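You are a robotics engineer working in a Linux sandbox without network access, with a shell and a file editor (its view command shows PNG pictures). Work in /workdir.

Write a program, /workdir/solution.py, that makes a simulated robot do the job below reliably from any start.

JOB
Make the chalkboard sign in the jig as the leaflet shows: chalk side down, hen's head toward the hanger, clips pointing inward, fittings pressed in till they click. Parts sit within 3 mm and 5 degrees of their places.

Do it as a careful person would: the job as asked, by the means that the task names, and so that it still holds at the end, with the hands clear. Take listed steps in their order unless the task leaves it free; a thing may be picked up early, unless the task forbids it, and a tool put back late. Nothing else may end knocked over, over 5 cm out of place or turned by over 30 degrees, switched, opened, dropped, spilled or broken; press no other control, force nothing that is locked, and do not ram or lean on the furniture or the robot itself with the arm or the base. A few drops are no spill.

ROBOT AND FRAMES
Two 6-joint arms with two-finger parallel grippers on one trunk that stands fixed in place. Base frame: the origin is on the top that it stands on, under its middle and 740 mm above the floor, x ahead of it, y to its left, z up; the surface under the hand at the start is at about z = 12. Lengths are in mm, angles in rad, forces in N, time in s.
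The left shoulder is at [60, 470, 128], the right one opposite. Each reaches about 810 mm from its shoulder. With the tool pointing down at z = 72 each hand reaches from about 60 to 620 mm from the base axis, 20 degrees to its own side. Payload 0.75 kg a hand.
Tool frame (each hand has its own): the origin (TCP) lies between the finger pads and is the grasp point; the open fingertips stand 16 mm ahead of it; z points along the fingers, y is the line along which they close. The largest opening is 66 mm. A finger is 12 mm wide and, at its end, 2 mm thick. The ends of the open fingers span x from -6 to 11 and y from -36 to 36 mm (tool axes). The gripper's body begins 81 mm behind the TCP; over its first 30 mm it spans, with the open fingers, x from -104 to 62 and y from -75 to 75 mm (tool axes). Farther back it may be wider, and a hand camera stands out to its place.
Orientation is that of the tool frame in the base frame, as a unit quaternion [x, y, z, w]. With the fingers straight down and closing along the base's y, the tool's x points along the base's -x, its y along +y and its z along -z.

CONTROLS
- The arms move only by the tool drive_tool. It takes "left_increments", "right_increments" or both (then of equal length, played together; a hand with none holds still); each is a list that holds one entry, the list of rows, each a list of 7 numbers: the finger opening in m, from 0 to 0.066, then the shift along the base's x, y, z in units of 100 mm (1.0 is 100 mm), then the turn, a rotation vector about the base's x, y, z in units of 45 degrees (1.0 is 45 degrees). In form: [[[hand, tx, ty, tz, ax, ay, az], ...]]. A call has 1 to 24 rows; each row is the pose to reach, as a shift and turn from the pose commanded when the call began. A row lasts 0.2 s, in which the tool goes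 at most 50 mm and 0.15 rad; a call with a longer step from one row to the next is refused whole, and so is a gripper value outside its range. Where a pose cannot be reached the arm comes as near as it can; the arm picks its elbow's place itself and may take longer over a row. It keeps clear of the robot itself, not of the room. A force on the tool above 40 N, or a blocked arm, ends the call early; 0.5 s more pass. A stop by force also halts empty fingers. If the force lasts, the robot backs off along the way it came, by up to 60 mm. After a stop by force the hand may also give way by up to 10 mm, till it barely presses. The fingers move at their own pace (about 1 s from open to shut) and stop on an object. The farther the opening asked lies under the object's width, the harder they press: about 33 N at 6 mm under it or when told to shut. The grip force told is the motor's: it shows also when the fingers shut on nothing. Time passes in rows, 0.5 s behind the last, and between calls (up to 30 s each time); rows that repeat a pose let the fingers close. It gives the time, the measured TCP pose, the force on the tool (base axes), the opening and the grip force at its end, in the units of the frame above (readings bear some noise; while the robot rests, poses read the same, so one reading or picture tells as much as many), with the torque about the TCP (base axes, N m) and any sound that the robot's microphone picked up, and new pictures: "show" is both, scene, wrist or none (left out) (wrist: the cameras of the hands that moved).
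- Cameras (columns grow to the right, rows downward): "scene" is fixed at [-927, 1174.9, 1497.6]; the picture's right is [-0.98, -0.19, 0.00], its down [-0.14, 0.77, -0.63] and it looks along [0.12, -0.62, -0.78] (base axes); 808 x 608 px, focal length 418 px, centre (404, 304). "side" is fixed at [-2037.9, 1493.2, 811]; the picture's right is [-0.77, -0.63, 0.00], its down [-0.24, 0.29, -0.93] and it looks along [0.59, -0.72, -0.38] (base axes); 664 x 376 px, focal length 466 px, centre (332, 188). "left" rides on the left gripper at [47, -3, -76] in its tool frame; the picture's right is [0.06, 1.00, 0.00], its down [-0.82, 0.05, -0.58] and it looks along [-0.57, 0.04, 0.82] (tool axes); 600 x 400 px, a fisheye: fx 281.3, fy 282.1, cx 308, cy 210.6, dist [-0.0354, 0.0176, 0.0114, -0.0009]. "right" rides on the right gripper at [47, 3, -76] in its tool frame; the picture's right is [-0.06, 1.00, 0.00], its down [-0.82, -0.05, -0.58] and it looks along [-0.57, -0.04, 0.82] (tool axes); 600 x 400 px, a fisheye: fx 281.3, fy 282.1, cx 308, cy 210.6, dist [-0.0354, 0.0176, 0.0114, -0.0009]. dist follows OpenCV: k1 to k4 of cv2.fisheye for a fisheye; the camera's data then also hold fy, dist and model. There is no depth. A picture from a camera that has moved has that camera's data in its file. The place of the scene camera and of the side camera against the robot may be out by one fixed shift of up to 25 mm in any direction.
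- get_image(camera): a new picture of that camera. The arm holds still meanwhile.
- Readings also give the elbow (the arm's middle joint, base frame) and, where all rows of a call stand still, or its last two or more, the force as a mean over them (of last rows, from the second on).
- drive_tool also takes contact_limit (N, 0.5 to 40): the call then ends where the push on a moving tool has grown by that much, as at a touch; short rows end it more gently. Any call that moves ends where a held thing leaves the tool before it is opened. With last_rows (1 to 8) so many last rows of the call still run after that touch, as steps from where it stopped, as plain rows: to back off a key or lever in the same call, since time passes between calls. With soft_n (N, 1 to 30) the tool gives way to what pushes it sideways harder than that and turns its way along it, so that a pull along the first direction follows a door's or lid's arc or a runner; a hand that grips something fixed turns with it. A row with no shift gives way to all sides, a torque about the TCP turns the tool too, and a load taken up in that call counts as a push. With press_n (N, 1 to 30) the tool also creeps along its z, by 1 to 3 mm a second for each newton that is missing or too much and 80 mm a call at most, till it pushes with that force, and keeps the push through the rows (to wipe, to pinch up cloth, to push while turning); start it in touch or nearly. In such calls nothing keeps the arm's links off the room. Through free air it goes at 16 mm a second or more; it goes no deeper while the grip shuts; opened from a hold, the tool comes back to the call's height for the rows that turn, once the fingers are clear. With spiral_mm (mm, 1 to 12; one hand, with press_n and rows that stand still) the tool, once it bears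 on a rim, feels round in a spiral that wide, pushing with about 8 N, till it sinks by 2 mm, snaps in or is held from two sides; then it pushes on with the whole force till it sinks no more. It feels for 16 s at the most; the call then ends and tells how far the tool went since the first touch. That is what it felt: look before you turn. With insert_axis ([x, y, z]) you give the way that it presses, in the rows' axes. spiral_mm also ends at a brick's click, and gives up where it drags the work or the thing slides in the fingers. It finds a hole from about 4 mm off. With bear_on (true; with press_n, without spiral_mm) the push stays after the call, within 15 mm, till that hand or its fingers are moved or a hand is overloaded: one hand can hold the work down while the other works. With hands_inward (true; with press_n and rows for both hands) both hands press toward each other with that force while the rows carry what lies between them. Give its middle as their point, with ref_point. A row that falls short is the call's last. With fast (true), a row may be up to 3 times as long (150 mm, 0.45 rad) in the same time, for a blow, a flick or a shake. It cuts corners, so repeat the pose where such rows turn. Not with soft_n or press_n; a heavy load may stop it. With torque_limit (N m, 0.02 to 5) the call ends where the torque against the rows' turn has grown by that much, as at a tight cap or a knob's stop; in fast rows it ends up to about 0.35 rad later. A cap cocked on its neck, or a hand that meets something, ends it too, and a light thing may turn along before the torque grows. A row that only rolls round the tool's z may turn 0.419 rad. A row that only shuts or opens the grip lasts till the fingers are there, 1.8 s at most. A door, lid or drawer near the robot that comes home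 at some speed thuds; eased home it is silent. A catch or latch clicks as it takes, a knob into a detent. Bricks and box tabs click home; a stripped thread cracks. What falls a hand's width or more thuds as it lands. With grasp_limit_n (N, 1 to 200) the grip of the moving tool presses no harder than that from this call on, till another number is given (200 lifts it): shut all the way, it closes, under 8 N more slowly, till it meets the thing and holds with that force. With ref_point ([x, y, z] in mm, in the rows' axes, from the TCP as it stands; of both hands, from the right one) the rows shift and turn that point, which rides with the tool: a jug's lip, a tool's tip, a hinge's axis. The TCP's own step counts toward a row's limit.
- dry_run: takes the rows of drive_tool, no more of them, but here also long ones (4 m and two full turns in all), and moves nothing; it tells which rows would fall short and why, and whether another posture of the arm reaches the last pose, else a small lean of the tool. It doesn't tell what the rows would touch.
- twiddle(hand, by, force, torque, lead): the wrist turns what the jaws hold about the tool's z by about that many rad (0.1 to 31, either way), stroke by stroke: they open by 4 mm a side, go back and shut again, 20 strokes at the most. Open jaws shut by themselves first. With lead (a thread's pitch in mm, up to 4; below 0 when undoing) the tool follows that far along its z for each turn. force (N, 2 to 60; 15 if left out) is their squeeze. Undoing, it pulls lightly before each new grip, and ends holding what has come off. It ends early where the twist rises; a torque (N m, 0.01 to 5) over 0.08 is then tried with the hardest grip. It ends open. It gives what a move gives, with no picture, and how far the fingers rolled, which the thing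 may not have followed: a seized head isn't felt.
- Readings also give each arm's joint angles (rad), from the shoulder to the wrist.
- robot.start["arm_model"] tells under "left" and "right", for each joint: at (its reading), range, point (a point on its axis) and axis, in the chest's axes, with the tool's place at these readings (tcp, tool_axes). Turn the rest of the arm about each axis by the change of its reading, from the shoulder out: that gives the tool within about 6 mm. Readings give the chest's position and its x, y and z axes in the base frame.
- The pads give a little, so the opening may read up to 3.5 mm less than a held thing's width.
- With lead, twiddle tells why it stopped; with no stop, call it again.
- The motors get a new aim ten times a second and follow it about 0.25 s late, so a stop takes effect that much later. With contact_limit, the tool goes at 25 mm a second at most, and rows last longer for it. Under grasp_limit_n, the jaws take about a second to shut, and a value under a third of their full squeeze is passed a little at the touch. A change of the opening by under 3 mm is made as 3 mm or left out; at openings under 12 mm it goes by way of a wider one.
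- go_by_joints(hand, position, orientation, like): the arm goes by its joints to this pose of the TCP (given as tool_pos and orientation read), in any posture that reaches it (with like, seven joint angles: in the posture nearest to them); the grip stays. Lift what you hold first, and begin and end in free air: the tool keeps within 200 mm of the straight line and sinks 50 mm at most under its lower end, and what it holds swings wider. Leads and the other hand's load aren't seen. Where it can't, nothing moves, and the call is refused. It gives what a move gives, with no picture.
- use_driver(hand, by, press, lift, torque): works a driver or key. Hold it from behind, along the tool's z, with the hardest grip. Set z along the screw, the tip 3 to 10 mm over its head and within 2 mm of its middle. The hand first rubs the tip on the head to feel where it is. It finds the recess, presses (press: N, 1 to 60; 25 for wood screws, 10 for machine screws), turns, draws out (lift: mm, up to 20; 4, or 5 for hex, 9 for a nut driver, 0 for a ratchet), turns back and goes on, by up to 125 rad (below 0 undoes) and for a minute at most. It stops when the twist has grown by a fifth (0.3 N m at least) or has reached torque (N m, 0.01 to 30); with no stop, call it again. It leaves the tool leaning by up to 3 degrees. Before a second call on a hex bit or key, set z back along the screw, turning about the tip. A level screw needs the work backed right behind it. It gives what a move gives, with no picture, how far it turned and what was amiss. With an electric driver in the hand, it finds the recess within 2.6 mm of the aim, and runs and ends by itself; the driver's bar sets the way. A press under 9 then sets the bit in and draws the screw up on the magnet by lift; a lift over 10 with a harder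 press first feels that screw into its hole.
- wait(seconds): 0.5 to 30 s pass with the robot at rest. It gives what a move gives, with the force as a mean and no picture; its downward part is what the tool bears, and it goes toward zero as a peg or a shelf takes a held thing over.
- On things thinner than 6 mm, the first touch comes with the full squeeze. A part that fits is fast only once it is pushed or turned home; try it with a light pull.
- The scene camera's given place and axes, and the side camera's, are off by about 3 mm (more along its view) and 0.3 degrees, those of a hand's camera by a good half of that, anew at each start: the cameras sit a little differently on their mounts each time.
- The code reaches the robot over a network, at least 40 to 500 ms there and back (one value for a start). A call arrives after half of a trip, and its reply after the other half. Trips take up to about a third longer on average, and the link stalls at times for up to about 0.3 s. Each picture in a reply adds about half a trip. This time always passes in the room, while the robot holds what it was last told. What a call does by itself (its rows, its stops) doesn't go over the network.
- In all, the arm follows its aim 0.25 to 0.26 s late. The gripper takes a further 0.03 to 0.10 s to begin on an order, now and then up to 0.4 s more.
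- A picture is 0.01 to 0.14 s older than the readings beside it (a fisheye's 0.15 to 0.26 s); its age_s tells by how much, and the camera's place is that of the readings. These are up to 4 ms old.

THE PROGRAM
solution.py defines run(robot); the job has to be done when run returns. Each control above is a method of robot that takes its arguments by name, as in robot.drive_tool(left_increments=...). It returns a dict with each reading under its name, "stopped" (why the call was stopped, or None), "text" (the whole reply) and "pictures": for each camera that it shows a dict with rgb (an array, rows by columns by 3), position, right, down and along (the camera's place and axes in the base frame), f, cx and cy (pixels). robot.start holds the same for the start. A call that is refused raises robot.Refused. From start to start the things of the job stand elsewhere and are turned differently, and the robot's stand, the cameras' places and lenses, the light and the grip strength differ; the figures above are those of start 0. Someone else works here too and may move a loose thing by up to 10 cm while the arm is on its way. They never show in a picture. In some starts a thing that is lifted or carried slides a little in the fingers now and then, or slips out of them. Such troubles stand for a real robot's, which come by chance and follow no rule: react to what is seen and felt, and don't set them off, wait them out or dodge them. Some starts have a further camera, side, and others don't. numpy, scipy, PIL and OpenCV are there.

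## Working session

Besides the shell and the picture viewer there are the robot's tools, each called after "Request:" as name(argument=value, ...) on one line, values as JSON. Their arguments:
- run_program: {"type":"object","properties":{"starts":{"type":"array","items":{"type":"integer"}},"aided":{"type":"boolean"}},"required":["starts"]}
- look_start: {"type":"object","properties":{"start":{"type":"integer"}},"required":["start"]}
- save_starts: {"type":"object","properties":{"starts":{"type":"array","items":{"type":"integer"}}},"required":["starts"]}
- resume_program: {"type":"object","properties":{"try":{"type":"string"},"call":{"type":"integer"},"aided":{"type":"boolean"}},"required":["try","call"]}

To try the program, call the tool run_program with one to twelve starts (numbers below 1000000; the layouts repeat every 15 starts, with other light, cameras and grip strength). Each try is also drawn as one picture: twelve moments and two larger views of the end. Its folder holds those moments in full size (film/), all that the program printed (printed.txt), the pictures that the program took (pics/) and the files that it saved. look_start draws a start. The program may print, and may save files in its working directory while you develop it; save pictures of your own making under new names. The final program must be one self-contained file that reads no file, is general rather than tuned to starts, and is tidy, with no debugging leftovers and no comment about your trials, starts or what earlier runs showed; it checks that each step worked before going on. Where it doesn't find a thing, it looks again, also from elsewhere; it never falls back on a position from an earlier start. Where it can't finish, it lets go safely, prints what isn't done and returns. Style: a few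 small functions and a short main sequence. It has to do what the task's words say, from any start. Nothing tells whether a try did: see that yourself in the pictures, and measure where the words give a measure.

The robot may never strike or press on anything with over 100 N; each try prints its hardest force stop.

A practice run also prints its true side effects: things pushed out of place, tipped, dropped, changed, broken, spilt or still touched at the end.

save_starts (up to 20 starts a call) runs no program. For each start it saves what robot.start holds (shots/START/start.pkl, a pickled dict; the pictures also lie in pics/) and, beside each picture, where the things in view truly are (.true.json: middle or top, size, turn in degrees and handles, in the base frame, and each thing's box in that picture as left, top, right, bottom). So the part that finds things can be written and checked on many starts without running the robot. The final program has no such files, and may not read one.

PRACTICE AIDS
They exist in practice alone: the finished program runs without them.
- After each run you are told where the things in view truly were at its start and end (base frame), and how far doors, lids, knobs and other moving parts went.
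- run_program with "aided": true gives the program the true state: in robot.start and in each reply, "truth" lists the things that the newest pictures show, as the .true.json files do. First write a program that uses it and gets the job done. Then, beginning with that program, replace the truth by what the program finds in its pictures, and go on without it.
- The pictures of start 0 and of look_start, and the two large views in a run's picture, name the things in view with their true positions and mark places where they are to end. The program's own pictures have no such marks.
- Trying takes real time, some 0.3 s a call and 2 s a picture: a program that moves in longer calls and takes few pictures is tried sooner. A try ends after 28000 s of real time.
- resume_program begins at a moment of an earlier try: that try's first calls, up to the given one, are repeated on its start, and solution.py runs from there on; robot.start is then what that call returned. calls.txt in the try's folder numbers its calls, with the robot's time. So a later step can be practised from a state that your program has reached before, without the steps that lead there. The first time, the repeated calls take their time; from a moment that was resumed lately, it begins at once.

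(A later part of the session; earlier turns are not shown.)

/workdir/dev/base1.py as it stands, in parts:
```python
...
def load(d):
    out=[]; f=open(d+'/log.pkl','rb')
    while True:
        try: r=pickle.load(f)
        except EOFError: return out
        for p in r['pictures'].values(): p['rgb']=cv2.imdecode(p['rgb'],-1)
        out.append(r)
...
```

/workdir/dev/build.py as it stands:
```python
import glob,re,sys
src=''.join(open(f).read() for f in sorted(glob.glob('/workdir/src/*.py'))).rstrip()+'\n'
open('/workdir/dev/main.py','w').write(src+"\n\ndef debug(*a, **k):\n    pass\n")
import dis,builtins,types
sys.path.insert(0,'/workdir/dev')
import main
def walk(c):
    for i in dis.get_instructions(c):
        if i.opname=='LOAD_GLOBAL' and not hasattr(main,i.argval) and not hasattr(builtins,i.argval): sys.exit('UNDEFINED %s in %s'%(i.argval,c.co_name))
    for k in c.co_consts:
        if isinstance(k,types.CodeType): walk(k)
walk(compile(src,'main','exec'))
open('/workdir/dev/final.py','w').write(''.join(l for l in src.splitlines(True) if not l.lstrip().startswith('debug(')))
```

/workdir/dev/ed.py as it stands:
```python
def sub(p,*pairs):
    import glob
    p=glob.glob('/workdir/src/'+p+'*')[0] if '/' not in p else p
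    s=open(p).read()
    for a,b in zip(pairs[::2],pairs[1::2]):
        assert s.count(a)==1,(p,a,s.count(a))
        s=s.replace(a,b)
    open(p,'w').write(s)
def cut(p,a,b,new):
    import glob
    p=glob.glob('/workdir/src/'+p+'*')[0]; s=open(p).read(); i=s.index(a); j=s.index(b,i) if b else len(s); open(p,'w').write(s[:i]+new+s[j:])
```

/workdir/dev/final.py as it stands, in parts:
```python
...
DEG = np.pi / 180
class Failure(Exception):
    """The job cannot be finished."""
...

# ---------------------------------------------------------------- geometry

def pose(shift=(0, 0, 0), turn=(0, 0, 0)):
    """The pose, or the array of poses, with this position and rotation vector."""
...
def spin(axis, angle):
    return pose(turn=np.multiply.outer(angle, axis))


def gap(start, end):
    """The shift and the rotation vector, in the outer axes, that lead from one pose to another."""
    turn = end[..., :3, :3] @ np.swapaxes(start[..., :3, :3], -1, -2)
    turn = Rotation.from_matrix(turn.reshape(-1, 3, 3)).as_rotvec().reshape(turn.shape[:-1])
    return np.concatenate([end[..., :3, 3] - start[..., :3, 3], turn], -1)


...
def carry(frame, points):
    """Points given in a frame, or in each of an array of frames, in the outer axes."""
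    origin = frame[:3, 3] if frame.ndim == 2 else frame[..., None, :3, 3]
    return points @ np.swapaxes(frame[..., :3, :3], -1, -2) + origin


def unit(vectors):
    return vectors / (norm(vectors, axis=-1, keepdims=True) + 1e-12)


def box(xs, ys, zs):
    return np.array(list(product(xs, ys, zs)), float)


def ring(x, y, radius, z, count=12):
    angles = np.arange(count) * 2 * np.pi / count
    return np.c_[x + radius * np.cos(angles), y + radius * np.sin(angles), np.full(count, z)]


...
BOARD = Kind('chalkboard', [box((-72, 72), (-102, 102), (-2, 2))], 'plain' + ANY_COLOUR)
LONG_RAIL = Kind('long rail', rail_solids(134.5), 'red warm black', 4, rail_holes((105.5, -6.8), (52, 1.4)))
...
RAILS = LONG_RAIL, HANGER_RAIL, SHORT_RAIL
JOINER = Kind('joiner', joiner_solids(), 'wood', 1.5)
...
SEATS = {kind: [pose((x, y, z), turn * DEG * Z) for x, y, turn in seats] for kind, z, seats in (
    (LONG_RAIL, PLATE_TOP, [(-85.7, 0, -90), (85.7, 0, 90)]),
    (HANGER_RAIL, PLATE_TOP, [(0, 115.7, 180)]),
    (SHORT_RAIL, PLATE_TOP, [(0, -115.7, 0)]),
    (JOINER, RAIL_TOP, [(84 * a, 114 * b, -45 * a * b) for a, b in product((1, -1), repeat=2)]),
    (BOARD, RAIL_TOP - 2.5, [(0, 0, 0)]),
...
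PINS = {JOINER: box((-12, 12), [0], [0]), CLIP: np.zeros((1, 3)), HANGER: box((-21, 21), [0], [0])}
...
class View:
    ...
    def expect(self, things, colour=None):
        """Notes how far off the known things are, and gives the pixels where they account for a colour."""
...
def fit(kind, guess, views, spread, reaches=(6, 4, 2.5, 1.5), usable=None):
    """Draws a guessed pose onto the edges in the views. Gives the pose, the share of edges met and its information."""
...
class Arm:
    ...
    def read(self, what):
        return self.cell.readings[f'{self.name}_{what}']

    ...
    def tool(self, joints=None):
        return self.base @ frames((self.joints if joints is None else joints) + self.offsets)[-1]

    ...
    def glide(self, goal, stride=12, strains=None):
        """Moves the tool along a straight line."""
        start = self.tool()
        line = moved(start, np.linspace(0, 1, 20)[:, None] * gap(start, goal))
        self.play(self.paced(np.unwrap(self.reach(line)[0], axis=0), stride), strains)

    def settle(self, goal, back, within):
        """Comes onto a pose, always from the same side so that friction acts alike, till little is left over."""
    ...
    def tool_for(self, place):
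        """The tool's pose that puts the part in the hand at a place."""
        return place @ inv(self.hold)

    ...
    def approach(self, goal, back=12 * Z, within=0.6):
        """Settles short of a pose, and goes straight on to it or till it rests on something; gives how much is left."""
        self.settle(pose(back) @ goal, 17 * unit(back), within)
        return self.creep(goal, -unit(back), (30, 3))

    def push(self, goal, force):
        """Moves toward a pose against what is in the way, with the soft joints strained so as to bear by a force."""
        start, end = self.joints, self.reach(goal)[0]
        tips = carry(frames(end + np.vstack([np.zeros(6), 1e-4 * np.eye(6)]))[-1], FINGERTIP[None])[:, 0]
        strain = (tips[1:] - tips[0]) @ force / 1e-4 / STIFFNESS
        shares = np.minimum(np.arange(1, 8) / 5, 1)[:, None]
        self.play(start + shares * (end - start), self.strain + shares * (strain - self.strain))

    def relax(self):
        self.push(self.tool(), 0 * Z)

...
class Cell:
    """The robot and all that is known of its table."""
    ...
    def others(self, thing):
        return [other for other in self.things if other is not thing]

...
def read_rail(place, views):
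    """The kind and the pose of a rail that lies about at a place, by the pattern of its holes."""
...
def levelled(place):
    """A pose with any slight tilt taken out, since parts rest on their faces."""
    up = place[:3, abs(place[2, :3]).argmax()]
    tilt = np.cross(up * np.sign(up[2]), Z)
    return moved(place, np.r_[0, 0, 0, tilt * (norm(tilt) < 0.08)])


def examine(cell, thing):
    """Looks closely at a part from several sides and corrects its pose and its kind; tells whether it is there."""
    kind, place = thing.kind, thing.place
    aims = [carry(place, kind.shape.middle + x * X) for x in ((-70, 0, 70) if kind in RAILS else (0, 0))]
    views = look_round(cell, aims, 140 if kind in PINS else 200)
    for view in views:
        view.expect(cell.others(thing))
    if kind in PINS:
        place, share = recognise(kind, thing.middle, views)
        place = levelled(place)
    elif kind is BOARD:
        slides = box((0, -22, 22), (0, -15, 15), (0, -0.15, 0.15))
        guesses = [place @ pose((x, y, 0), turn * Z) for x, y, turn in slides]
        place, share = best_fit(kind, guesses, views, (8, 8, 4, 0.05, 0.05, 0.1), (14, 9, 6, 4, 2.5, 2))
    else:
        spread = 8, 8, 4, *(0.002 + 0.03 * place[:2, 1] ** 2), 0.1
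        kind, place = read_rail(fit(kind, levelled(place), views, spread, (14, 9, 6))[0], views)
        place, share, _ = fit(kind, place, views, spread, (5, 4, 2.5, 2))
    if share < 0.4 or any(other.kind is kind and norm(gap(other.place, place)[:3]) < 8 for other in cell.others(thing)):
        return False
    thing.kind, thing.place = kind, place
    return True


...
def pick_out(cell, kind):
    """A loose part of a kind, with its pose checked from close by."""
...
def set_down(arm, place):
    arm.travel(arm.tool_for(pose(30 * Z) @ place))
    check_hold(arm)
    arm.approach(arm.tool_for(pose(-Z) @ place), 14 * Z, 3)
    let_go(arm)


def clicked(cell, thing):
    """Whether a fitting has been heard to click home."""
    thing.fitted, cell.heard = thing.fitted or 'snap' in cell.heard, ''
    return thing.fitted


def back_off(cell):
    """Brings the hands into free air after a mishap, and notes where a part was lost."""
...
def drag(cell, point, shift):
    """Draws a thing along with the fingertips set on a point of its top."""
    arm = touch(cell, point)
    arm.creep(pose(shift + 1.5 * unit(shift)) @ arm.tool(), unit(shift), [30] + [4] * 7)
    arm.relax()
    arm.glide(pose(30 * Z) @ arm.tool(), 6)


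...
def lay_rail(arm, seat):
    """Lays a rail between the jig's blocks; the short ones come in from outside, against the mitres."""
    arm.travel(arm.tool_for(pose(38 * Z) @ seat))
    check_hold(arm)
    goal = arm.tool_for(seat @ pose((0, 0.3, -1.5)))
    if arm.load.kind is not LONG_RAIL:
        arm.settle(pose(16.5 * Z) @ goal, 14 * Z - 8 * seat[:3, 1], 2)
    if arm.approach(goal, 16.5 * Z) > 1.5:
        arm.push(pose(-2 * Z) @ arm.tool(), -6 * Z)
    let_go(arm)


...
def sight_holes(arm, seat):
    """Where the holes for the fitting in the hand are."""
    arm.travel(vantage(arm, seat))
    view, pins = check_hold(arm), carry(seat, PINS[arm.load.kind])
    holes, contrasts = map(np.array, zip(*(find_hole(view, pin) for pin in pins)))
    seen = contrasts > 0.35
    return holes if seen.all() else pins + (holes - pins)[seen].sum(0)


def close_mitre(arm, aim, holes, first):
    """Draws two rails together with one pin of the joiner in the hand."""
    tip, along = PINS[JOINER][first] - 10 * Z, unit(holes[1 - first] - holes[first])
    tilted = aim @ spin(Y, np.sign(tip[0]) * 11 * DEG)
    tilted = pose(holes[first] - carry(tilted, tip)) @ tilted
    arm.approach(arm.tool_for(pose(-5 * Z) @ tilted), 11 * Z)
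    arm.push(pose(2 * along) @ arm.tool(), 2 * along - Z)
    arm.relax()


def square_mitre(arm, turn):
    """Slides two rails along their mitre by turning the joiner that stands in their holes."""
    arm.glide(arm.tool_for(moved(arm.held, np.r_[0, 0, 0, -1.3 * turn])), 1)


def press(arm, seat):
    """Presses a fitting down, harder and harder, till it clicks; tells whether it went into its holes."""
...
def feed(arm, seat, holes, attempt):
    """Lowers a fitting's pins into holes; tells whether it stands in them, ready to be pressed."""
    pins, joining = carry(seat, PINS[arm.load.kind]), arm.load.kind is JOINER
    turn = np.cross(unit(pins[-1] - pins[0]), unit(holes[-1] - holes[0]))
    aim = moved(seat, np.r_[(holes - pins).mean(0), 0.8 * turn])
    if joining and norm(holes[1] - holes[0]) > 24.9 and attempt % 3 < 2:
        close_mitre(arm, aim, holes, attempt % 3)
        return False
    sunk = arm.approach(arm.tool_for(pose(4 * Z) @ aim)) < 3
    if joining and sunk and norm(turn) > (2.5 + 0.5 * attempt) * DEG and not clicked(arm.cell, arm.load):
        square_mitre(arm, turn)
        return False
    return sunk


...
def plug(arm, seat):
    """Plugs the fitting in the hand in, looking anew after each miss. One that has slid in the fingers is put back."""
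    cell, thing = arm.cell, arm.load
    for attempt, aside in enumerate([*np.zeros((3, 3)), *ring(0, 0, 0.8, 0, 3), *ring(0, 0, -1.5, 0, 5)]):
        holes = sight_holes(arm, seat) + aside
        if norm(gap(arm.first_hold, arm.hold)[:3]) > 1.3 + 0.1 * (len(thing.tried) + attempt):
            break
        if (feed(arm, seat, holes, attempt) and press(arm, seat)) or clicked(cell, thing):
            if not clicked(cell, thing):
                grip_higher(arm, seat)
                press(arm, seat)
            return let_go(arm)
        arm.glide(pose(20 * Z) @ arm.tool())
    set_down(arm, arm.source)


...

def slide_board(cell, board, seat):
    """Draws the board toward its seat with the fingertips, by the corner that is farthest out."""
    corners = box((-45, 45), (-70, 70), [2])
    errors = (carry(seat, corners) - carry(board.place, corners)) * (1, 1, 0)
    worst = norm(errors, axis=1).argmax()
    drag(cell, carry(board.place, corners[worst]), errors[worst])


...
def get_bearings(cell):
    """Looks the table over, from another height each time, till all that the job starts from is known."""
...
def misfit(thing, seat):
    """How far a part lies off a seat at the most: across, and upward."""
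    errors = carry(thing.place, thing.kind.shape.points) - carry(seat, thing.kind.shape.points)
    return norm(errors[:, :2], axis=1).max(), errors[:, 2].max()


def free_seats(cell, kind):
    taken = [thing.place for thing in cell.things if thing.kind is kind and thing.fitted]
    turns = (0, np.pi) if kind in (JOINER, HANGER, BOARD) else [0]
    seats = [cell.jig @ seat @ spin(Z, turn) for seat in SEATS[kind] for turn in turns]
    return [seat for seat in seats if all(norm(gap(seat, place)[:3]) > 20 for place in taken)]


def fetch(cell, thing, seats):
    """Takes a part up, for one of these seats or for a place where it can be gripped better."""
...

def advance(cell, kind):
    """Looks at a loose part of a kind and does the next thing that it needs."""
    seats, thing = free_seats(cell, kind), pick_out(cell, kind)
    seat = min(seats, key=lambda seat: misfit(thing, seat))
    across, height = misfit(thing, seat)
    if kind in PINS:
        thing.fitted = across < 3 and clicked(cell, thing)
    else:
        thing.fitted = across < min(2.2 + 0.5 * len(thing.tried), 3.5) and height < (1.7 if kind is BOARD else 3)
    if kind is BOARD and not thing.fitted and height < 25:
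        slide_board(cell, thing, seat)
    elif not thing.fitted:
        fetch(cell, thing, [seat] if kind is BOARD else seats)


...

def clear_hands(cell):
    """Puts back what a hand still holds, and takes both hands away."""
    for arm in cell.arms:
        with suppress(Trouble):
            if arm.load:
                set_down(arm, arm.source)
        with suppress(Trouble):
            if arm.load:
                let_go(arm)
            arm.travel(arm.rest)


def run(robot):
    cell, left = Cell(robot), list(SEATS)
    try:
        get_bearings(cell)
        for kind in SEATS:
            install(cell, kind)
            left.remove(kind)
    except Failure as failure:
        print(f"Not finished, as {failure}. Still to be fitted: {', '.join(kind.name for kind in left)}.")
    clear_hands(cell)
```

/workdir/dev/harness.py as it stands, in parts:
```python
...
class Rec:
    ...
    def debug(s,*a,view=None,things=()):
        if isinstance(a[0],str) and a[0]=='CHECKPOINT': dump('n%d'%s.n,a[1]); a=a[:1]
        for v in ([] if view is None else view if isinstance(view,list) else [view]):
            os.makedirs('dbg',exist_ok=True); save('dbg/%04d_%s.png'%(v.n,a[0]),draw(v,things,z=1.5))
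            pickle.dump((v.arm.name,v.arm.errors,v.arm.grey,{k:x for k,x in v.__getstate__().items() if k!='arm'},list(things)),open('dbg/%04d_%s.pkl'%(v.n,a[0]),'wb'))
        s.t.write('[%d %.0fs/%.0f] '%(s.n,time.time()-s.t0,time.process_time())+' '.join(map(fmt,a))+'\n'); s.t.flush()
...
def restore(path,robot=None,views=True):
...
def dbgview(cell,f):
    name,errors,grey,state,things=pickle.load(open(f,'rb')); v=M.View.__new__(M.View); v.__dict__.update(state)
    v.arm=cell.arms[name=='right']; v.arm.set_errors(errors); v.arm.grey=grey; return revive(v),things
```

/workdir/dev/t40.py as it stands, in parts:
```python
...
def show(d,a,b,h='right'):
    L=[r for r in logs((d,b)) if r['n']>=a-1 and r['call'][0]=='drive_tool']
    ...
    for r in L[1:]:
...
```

```bash
cd /workdir && cat > /tmp/e.py <<'E'
import sys; sys.path.insert(0,'/workdir/dev')
from ed import *
sub('i_','''        spread = 8, 8, 4, *(0.002 + 0.03 * place[:2, 1] ** 2), 0.1
        kind, place = read_rail(fit(kind, levelled(place), views, spread, (14, 9, 6))[0], views)
        place, share, _ = fit(kind, place, views, spread, (5, 4, 2.5, 2))
''','''        flat, propped = fit_rail(thing, views, 0.002), fit_rail(thing, views, 0.1)
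        kind, place, share = flat if flat[2] + 0.07 > propped[2] else propped
''','''def examine(cell, thing):
''','''def fit_rail(thing, views, tilt):
    """A rail's kind, its pose if it may be tilted by about so much, and the share of its edges that are met."""
    spread = 8, 8, 4, *(tilt + 0.03 * thing.place[:2, 1] ** 2), 0.1
    kind, place = read_rail(fit(thing.kind, levelled(thing.place), views, spread, (14, 14, 9, 6))[0], views)
    return kind, *fit(kind, place, views, spread, (7, 5, 4, 2.5, 2))[:2]


def examine(cell, thing):
''')
sub('j_','''    """Lays a rail between the jig's blocks; the short ones come in from outside, against the mitres."""
''','''    """Lays a rail between the jig's blocks. It comes in from outside, past the mitres of its neighbours."""
''','''    if arm.load.kind is not LONG_RAIL:
        arm.settle(pose(16.5 * Z) @ goal, 14 * Z - 8 * seat[:3, 1], 2)
''','''    arm.settle(pose(16.5 * Z) @ goal, 14 * Z - 8 * seat[:3, 1], 2)
''','''    """Where the holes for the fitting in the hand are."""
''','''    """Where the holes for the fitting in the hand are, and whether all of them show."""
''','''    return holes if seen.all() else pins + (holes - pins)[seen].sum(0)
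''','''    return (holes, True) if seen.all() else (pins + (holes - pins)[seen].sum(0), False)
''')
cut('j_','def close_mitre(','def square_mitre(','''def close_mitre(arm, seat, holes, which):
    """Draws a rail to its neighbour by one pin of the joiner in the hand, with the other pin outside the frame."""
    outward = np.sign(np.cross(holes[which] - holes[1 - which], seat[:3, 3] - arm.cell.jig[:3, 3])[2])
    hook, along = seat @ spin(Z, outward * 12 * DEG), unit(holes[1 - which] - holes[which])
    hook = pose(holes[which] - carry(hook, PINS[JOINER][1 - which]) + 6 * Z) @ hook
    arm.approach(arm.tool_for(hook), 10 * Z)
    debug('hooked', gap(hook, arm.held) / np.repeat([1, DEG], 3), along, arm.read('contact_force'))
    arm.push(pose((norm(holes[1] - holes[0]) - 23.7) * along) @ arm.tool(), 1.5 * along)
    debug('drawn', gap(hook, arm.held) / np.repeat([1, DEG], 3), along, arm.read('contact_force'))
    arm.relax()


''')
sub('j_','close_mitre(arm, aim, holes, attempt % 3)','close_mitre(arm, seat, holes, attempt % 3)','''    """Plugs the fitting in the hand in, looking anew after each miss. One that has slid in the fingers is put back."""
    cell, thing = arm.cell, arm.load
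    for attempt, aside in enumerate([*np.zeros((3, 3)), *ring(0, 0, 0.8, 0, 3), *ring(0, 0, -1.5, 0, 5)]):
        holes = sight_holes(arm, seat) + aside
        if norm(gap(arm.first_hold, arm.hold)[:3]) > 1.3 + 0.1 * (len(thing.tried) + attempt):
            break
        if (feed(arm, seat, holes, attempt) and press(arm, seat)) or clicked(cell, thing):
''','''    """Plugs the fitting in the hand in, looking anew after each miss.

    It is put back if it has slid in the fingers or does not go in; a joiner's rails are then checked again."""
    cell, thing = arm.cell, arm.load
    for attempt, aside in enumerate([*np.zeros((4, 3)), *ring(0, 0, 0.9, 0, 4)]):
        holes, seen = sight_holes(arm, seat)
        slid = norm(gap(arm.first_hold, arm.hold)[:3]) > 1.3 + 0.1 * (len(thing.tried) + attempt)
        if slid or (attempt and not seen):
            break
        if (feed(arm, seat, holes + aside, attempt) and press(arm, seat)) or clicked(cell, thing):
''','''        arm.glide(pose(20 * Z) @ arm.tool())
    set_down(arm, arm.source)
''','''        arm.glide(pose(22 * Z) @ arm.tool(), 4)
    for rail in cell.things:
        if thing.kind is JOINER and rail.kind in RAILS and norm(rail.middle - seat[:3, 3]) < 150:
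            rail.fitted = False
    set_down(arm, arm.source)
''')
cut('j_','def slide_board(','# ------','''def slide_home(cell, thing, seat):
    """Draws the board or a rail toward its seat with the fingertips, by the corner or end that is farthest out."""
    points = box((-45, 45), (-70, 70), [2]) if thing.kind is BOARD else thing.kind.shape.holes[:2] * (0.7, 0, 1)
    errors = (carry(seat, points) - carry(thing.place, points)) * (1, 1, 0)
    worst = norm(errors, axis=1).argmax()
    drag(cell, carry(thing.place, points[worst]), errors[worst])


''')
cut('j_','def advance(','def clear_hands(','''def unfinished(cell):
    """The kinds of parts that have free seats, in the leaflet's order."""
    return [kind for kind in SEATS if cell.jig is None or free_seats(cell, kind)]


def advance(cell, kind):
    """Looks at a loose part of a kind and does the next thing that it needs."""
    seats, thing = free_seats(cell, kind), pick_out(cell, kind)
    seat = min(seats, key=lambda seat: misfit(thing, seat))
    across, height = misfit(thing, seat)
    debug('misfit', across, height)
    joined = kind in RAILS and any(other.kind is JOINER and other.fitted and norm(other.middle - seat[:3, 3]) < 150
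                                   for other in cell.things)
    if kind in PINS:
        thing.fitted = across < 3 and clicked(cell, thing)
    else:
        thing.fitted = across < min(2.2 + 0.5 * len(thing.tried) + joined, 3.5) and height < (1.7 if kind is BOARD else 3)
    if not thing.fitted and (joined or kind is BOARD) and height < 25:
        slide_home(cell, thing, seat)
    elif not thing.fitted:
        fetch(cell, thing, [seat] if kind is BOARD else seats)


def assemble(cell):
    """Goes on with the first kind of part that is unfinished, till there is none."""
    for _ in range(180):
        if not unfinished(cell):
            return
        kind = unfinished(cell)[0]
        step = next((next(arm.errands) for arm in cell.arms if arm.load), partial(advance, cell, kind))
        try:
            step()
        except (Trouble, ValueError) as trouble:
            print(f'Trying the {kind.name} again: {trouble}.')
            debug('TROUBLE', trouble)
            with suppress(Trouble):
                back_off(cell)
        debug('CHECKPOINT', cell)
    raise Failure(f'a {kind.name} does not go into its place')


''')
cut('j_','def run(robot):',None,'''def run(robot):
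    cell = Cell(robot)
    try:
        get_bearings(cell)
        assemble(cell)
    except Failure as failure:
        print(f"Not finished, as {failure}. Still to be fitted: {', '.join(kind.name for kind in unfinished(cell))}.")
    clear_hands(cell)
''')
sub('j_','''        thing.fitted = across < min(2.2 + 0.5 * len(thing.tried) + joined, 3.5) and height < (1.7 if kind is BOARD else 3)
''','''        leeway = min(2.2 + 0.5 * len(thing.tried) + joined, 3.5)
        thing.fitted = across < leeway and height < (1.7 if kind is BOARD else 3)
''')
E
python3 /tmp/e.py && python3 dev/build.py && awk 'length>120' dev/final.py; cat > dev/t44.py <<'E'
from harness import *
import re
from multiprocessing import Pool
def job(d):
    out=[]; cell,_=restore(sorted(glob.glob(d+'/n*.pkl'))[0],views=False)
    cps=sorted(int(f.split('/n')[-1][:-4]) for f in glob.glob(d+'/n*.pkl'))
    for l in open(d+'/dbg.txt'):
        if re.search(r'examine \w+ rail',l):
            n=int(l[1:].split()[0]); fs=[f for f in sorted(glob.glob(d+'/dbg/*_examine.pkl')) if int(f.split('/')[-1][:4])<=n][-3:]
            cell,_=restore(d+'/n%d.pkl'%max(c for c in cps if c<n-3),views=False)
            it=[dbgview(cell,f) for f in fs]; views=[i[0] for i in it]; t=it[0][1][0]
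            t0=min((x for x in cell.things if x.kind in RAILS),key=lambda x:norm(x.middle-t.middle))
            for v in views: v.expect(cell.others(t0))
            a,b=fit_rail(t0,views,.002),fit_rail(t0,views,.1)
            out.append('%s%d:%s/%.0f/%.0f(%.1f,%.1f)'%('' if a[0] is t.kind and b[0] is t.kind else 'KIND',n,l.split('>')[1].split()[0][2:],100*a[2],100*b[2],*[abs(carry(p[1],t.kind.shape.points)-carry(t.place,t.kind.shape.points)).max() for p in (a,b)]))
    return d[-7:]+' '+' '.join(out)
with Pool(6) as p: print(*p.map(job,sorted(glob.glob('/workdir/runs/038*'))),sep='\n')
E
cd dev; time python3 t44.py
```

```text
Still running in the background as job /tmp/bash_jobs.1000/1596e2d91a04 (pid 15040).
```

```bash
cd /workdir; J=/tmp/bash_jobs.1000/1596e2d91a04; ls $J; cat $J/rc 2>/dev/null; tail -30 $J/stdout; tail -20 $J/stderr; ps aux | grep -c t44; nproc
```

```text
pid
stderr
stdout
waiter
8
2
```

```bash
cd /workdir; wc -l src/*.py dev/final.py; cat src/j_*.py
```

```text
   126 src/a_geometry.py
   103 src/b_parts.py
    28 src/c_room.py
   171 src/d_camera.py
   260 src/e_arm.py
   231 src/f_survey.py
   138 src/g_fittings.py
   151 src/h_grips.py
   188 src/i_handling.py
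   294 src/j_steps.py
  1664 dev/final.py
  3354 total
# ---------------------------------------------------------------- fitting the parts

def lay_rail(arm, seat):
    """Lays a rail between the jig's blocks. It comes in from outside, past the mitres of its neighbours."""
    arm.travel(arm.tool_for(pose(38 * Z) @ seat))
    check_hold(arm)
    goal = arm.tool_for(seat @ pose((0, 0.3, -1.5)))
    arm.settle(pose(16.5 * Z) @ goal, 14 * Z - 8 * seat[:3, 1], 2)
    if arm.approach(goal, 16.5 * Z) > 1.5:
        arm.push(pose(-2 * Z) @ arm.tool(), -6 * Z)
    debug('laid', gap(seat, arm.held) / np.repeat([1, DEG], 3), arm.read('contact_force'))
    let_go(arm)


def vantage(arm, seat):
    """A pose over a seat from which the camera sees the holes past the fitting in the hand."""
    kind, shifts = arm.load.kind, box(range(-60, 11, 10), (-20, 0, 20), (-20, 0))
    tools = pose(32 * Z) @ arm.tool_for(seat) @ pose(shifts)
    rims = carry(seat, np.vstack([ring(x, y, 9, 0) for x, y, _ in PINS[kind]]))
    hand = Shape([*finger_points(arm.width, (-30, 16))] + [carry(arm.hold, solid) for solid in kind.shape.solids], 20)
    eye = arm.camera[:3, 3]
    hidden = [np.isfinite(hand.hit(eye, points - eye)).mean() for points in carry(inv(tools), rims)]
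    joints, good = arm.reach(tools)
    room = arm.room(joints, arm.cell.relief(arm.load), arm.width, carry(arm.hold, kind.shape.points[::5]))
    return tools[np.argmin(norm(shifts, axis=1) / 500 + hidden + np.array([9, 0.5, 0.1, 0])[room * good])]


def sight_holes(arm, seat):
    """Where the holes for the fitting in the hand are, and whether all of them show."""
    arm.travel(vantage(arm, seat))
    view, pins = check_hold(arm), carry(seat, PINS[arm.load.kind])
    holes, contrasts = map(np.array, zip(*(find_hole(view, pin) for pin in pins)))
    debug('holes', *(holes - pins)[:, :2], contrasts, 'pitch', norm(holes[0] - holes[-1]))
    seen = contrasts > 0.35
    return (holes, True) if seen.all() else (pins + (holes - pins)[seen].sum(0), False)


def close_mitre(arm, seat, holes, which):
    """Draws a rail to its neighbour by one pin of the joiner in the hand, with the other pin outside the frame."""
    outward = np.sign(np.cross(holes[which] - holes[1 - which], seat[:3, 3] - arm.cell.jig[:3, 3])[2])
    hook, along = seat @ spin(Z, outward * 12 * DEG), unit(holes[1 - which] - holes[which])
    hook = pose(holes[which] - carry(hook, PINS[JOINER][1 - which]) + 6 * Z) @ hook
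    arm.approach(arm.tool_for(hook), 10 * Z)
    debug('hooked', gap(hook, arm.held) / np.repeat([1, DEG], 3), along, arm.read('contact_force'))
    arm.push(pose((norm(holes[1] - holes[0]) - 23.7) * along) @ arm.tool(), 1.5 * along)
    debug('drawn', gap(hook, arm.held) / np.repeat([1, DEG], 3), along, arm.read('contact_force'))
    arm.relax()


def square_mitre(arm, turn):
    """Slides two rails along their mitre by turning the joiner that stands in their holes."""
    arm.glide(arm.tool_for(moved(arm.held, np.r_[0, 0, 0, -1.3 * turn])), 1)
    debug('squared', arm.read('contact_force'))


def press(arm, seat):
    """Presses a fitting down, harder and harder, till it clicks; tells whether it went into its holes."""
    for force in 8, 17, 24:
        if clicked(arm.cell, arm.load) or (force > 20 and arm.held[2, 3] > seat[2, 3] + 2.5):
            break
        with suppress(Trouble):
            arm.push(pose(min(seat[2, 3] - arm.held[2, 3], -1) * Z) @ arm.tool(), -force * Z)
        debug('press', force, gap(seat, arm.held) / np.repeat([1, DEG], 3), arm.read('contact_force'), arm.width)
    return clicked(arm.cell, arm.load) or arm.held[2, 3] < seat[2, 3] + 2.5


def feed(arm, seat, holes, attempt):
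    """Lowers a fitting's pins into holes; tells whether it stands in them, ready to be pressed."""
    pins, joining = carry(seat, PINS[arm.load.kind]), arm.load.kind is JOINER
    turn = np.cross(unit(pins[-1] - pins[0]), unit(holes[-1] - holes[0]))
    aim = moved(seat, np.r_[(holes - pins).mean(0), 0.8 * turn])
    if joining and norm(holes[1] - holes[0]) > 24.9 and attempt % 3 < 2:
        close_mitre(arm, seat, holes, attempt % 3)
        return False
    sunk = arm.approach(arm.tool_for(pose(4 * Z) @ aim)) < 3
    debug('fed', sunk, turn / DEG, gap(aim, arm.held) / np.repeat([1, DEG], 3), arm.read('contact_force'))
    if joining and sunk and norm(turn) > (2.5 + 0.5 * attempt) * DEG and not clicked(arm.cell, arm.load):
        square_mitre(arm, turn)
        return False
    return sunk


def grip_higher(arm, seat):
    """Lets a fitting right itself in its holes, and grips it anew with the fingertips well clear of the rail."""
    arm.relax()
    place = moved(seat, gap(seat, arm.held) * (1, 1, 0, 0, 0, 0))
    arm.grip(arm.width + 9)
    arm.approach(arm.tool_for(pose(4 * Z) @ place), within=0.9)
    arm.grip(0)
    arm.hold = inv(arm.tool()) @ place
    debug('regripped', arm.width, arm.read('contact_force'))


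def plug(arm, seat):
    """Plugs the fitting in the hand in, looking anew after each miss.

    It is put back if it has slid in the fingers or does not go in; a joiner's rails are then checked again."""
    cell, thing = arm.cell, arm.load
    for attempt, aside in enumerate([*np.zeros((4, 3)), *ring(0, 0, 0.9, 0, 4)]):
        holes, seen = sight_holes(arm, seat)
        slid = norm(gap(arm.first_hold, arm.hold)[:3]) > 1.3 + 0.1 * (len(thing.tried) + attempt)
        if slid or (attempt and not seen):
            break
        if (feed(arm, seat, holes + aside, attempt) and press(arm, seat)) or clicked(cell, thing):
            if not clicked(cell, thing):
                grip_higher(arm, seat)
                press(arm, seat)
            return let_go(arm)
        arm.glide(pose(22 * Z) @ arm.tool(), 4)
    for rail in cell.things:
        if thing.kind is JOINER and rail.kind in RAILS and norm(rail.middle - seat[:3, 3]) < 150:
            rail.fitted = False
    set_down(arm, arm.source)


def watch_board(cell, arm):
    """Measures with the other hand's camera how the board sits in this hand."""
    board = arm.load
    board.place = arm.held
    cell.things.append(Thing(BUSY_HAND, arm.tool()))
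    try:
        examine(cell, board)
        cell.use(arm)
    finally:
        cell.things.pop()
    arm.hold = inv(arm.tool()) @ board.place


def lay_board(arm, entry):
    """Sets the board's far edge into the rabbet, then lets its near edge down on the lower finger."""
    seat = entry @ inv(BOARD_ENTRY)
    ahead = seat[:3, 1]
    arm.travel(arm.tool_for(pose(35 * Z) @ entry))
    watch_board(arm.cell, arm)
    back = 12 * Z - 12 * ahead
    arm.settle(arm.tool_for(pose(back) @ entry), back, 3)
    arm.settle(arm.tool_for(pose(0.25 * back) @ entry), back, 0.8)
    arm.glide(pose(-0.4 * back) @ arm.tool(), 2)
    debug('board in', gap(entry, arm.held) / np.repeat([1, DEG], 3), arm.read('contact_force'))
    relief = arm.cell.relief(arm.load)
    arm.load.place, arm.load = seat, None
    arm.grip(40)
    arm.glide(finger_ramp(arm, arm.tool(), entry, relief)[0], 3)
    debug('board down', arm.read('contact_force'))
    arm.glide(pose(-18 * ahead) @ arm.tool(), 2)
    arm.glide(pose(40 * Z) @ arm.tool())


def slide_home(cell, thing, seat):
    """Draws the board or a rail toward its seat with the fingertips, by the corner or end that is farthest out."""
    points = box((-45, 45), (-70, 70), [2]) if thing.kind is BOARD else thing.kind.shape.holes[:2] * (0.7, 0, 1)
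    errors = (carry(seat, points) - carry(thing.place, points)) * (1, 1, 0)
    worst = norm(errors, axis=1).argmax()
    drag(cell, carry(thing.place, points[worst]), errors[worst])


# ---------------------------------------------------------------- the job

def survey(cell, height):
    """Finds the jig, the arms' errors, and everything on the table."""
    cell.things = [thing for thing in cell.things if thing.kind in (TRUNK, ARM_BASE)] + [Thing(UNSEEN, pose())]
    for arm in cell.arms:
        views = sweep(cell, arm, height)
        arm.grey = table_grey(views)
        cell.views += views
    calibrate(cell)
    for arm in cell.arms[::-1]:
        cell.views += circle_jig(cell, arm, 5, (290, 340))
    calibrate(cell)
    cell.things.pop()
    find_bench(cell)
    for kind in LONG_RAIL, LONG_RAIL, SHORT_RAIL, SHORT_RAIL:
        find_large(cell, kind, cell.views, ON_TABLE, [17], 180)
    for kind in JOINER, HANGER, CLIP:
        cell.things += find_fittings(cell, kind, len(SEATS[kind]), cell.views, ON_TABLE)


def find_hen(cell):
    """Finds the hen's red head on the board: that side is to lie up, and the hanger goes to that end of the jig."""
    board = cell.loose(BOARD)[0]
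    for _ in range(2):
        face = carry(board.place, box(range(-64, 65, 4), range(-92, 93, 4), [2]))[None]
        for view in look_round(cell, [carry(board.place, 90 * Z) - 30 * Z] * 3, 160):
            head = face[view.votes(face, 'scarlet', cell.things) > 0.5]
            debug('hen', len(head), head.mean(0))
            if len(head) > 10 and carry(inv(board.place), view.camera[:3, 3])[2] > 0:
                cell.jig = cell.jig @ spin(Z, np.pi * (head[:, 1].mean() < board.middle[1]))
                return
        board.place = board.place @ spin(Y, np.pi)
    raise Trouble('the hen is not in sight')


def get_bearings(cell):
    """Looks the table over, from another height each time, till all that the job starts from is known."""
    for height in 235, 265, 215:
        try:
            survey(cell, height)
            debug('CHECKPOINT', cell)
            return find_hen(cell)
        except Trouble as trouble:
            print(f'Looking again, as {trouble}.')
    raise Failure('the jig or the chalkboard cannot be made out')


def misfit(thing, seat):
    """How far a part lies off a seat at the most: across, and upward."""
    errors = carry(thing.place, thing.kind.shape.points) - carry(seat, thing.kind.shape.points)
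    return norm(errors[:, :2], axis=1).max(), errors[:, 2].max()


def free_seats(cell, kind):
    taken = [thing.place for thing in cell.things if thing.kind is kind and thing.fitted]
    turns = (0, np.pi) if kind in (JOINER, HANGER, BOARD) else [0]
    seats = [cell.jig @ seat @ spin(Z, turn) for seat in SEATS[kind] for turn in turns]
    return [seat for seat in seats if all(norm(gap(seat, place)[:3]) > 20 for place in taken)]


def fetch(cell, thing, seats):
    """Takes a part up, for one of these seats or for a place where it can be gripped better."""
    goals = [seat @ BOARD_ENTRY for seat in seats] if thing.kind is BOARD else seats
    move = plan(cell, thing, goals)
    if not move and thing.kind is BOARD:
        raise Trouble('there is no way to grip the chalkboard')
    if not move:
        return draw_out(cell, thing)
    arm, grip, skew, target = move
    put = plug if thing.kind in PINS else lay_board if thing.kind is BOARD else lay_rail
    errand = partial(put if any(target is goal for goal in goals) else set_down, arm, target)
    arm.errands = chain([errand] * (9 if thing.kind is BOARD else 3), repeat(partial(set_down, arm, thing.place)))
    take(cell, arm, thing, grip, skew)


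def unfinished(cell):
    """The kinds of parts that have free seats, in the leaflet's order."""
    return [kind for kind in SEATS if cell.jig is None or free_seats(cell, kind)]


def advance(cell, kind):
    """Looks at a loose part of a kind and does the next thing that it needs."""
    seats, thing = free_seats(cell, kind), pick_out(cell, kind)
    seat = min(seats, key=lambda seat: misfit(thing, seat))
    across, height = misfit(thing, seat)
    debug('misfit', across, height)
    joined = kind in RAILS and any(other.kind is JOINER and other.fitted and norm(other.middle - seat[:3, 3]) < 150
                                   for other in cell.things)
    if kind in PINS:
        thing.fitted = across < 3 and clicked(cell, thing)
    else:
        leeway = min(2.2 + 0.5 * len(thing.tried) + joined, 3.5)
        thing.fitted = across < leeway and height < (1.7 if kind is BOARD else 3)
    if not thing.fitted and (joined or kind is BOARD) and height < 25:
        slide_home(cell, thing, seat)
    elif not thing.fitted:
        fetch(cell, thing, [seat] if kind is BOARD else seats)


def assemble(cell):
    """Goes on with the first kind of part that is unfinished, till there is none."""
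    for _ in range(180):
        if not unfinished(cell):
            return
        kind = unfinished(cell)[0]
        step = next((next(arm.errands) for arm in cell.arms if arm.load), partial(advance, cell, kind))
        try:
            step()
        except (Trouble, ValueError) as trouble:
            print(f'Trying the {kind.name} again: {trouble}.')
            debug('TROUBLE', trouble)
            with suppress(Trouble):
                back_off(cell)
        debug('CHECKPOINT', cell)
    raise Failure(f'a {kind.name} does not go into its place')


def clear_hands(cell):
    """Puts back what a hand still holds, and takes both hands away."""
    for arm in cell.arms:
        with suppress(Trouble):
            if arm.load:
                set_down(arm, arm.source)
        with suppress(Trouble):
            if arm.load:
                let_go(arm)
            arm.travel(arm.rest)


def run(robot):
    cell = Cell(robot)
    try:
        get_bearings(cell)
        assemble(cell)
    except Failure as failure:
        print(f"Not finished, as {failure}. Still to be fitted: {', '.join(kind.name for kind in unfinished(cell))}.")
    clear_hands(cell)
```

```bash
cd /workdir; ps aux --sort=-%cpu | head -8; cat dev/t44.py
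```

```text
USER       PID %CPU %MEM    VSZ   RSS TTY      STAT START   TIME COMMAND
root     14323  0.5  0.0      0     0 ?        I    09:26   0:55 [kdamond.0]
from harness import *
import re
from multiprocessing import Pool
def job(d):
    out=[]; cell,_=restore(sorted(glob.glob(d+'/n*.pkl'))[0],views=False)
    cps=sorted(int(f.split('/n')[-1][:-4]) for f in glob.glob(d+'/n*.pkl'))
    for l in open(d+'/dbg.txt'):
        if re.search(r'examine \w+ rail',l):
            n=int(l[1:].split()[0]); fs=[f for f in sorted(glob.glob(d+'/dbg/*_examine.pkl')) if int(f.split('/')[-1][:4])<=n][-3:]
            cell,_=restore(d+'/n%d.pkl'%max(c for c in cps if c<n-3),views=False)
            it=[dbgview(cell,f) for f in fs]; views=[i[0] for i in it]; t=it[0][1][0]
            t0=min((x for x in cell.things if x.kind in RAILS),key=lambda x:norm(x.middle-t.middle))
            for v in views: v.expect(cell.others(t0))
            a,b=fit_rail(t0,views,.002),fit_rail(t0,views,.1)
            out.append('%s%d:%s/%.0f/%.0f(%.1f,%.1f)'%('' if a[0] is t.kind and b[0] is t.kind else 'KIND',n,l.split('>')[1].split()[0][2:],100*a[2],100*b[2],*[abs(carry(p[1],t.kind.shape.points)-carry(t.place,t.kind.shape.points)).max() for p in (a,b)]))
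    return d[-7:]+' '+' '.join(out)
with Pool(6) as p: print(*p.map(job,sorted(glob.glob('/workdir/runs/038*'))),sep='\n')
```

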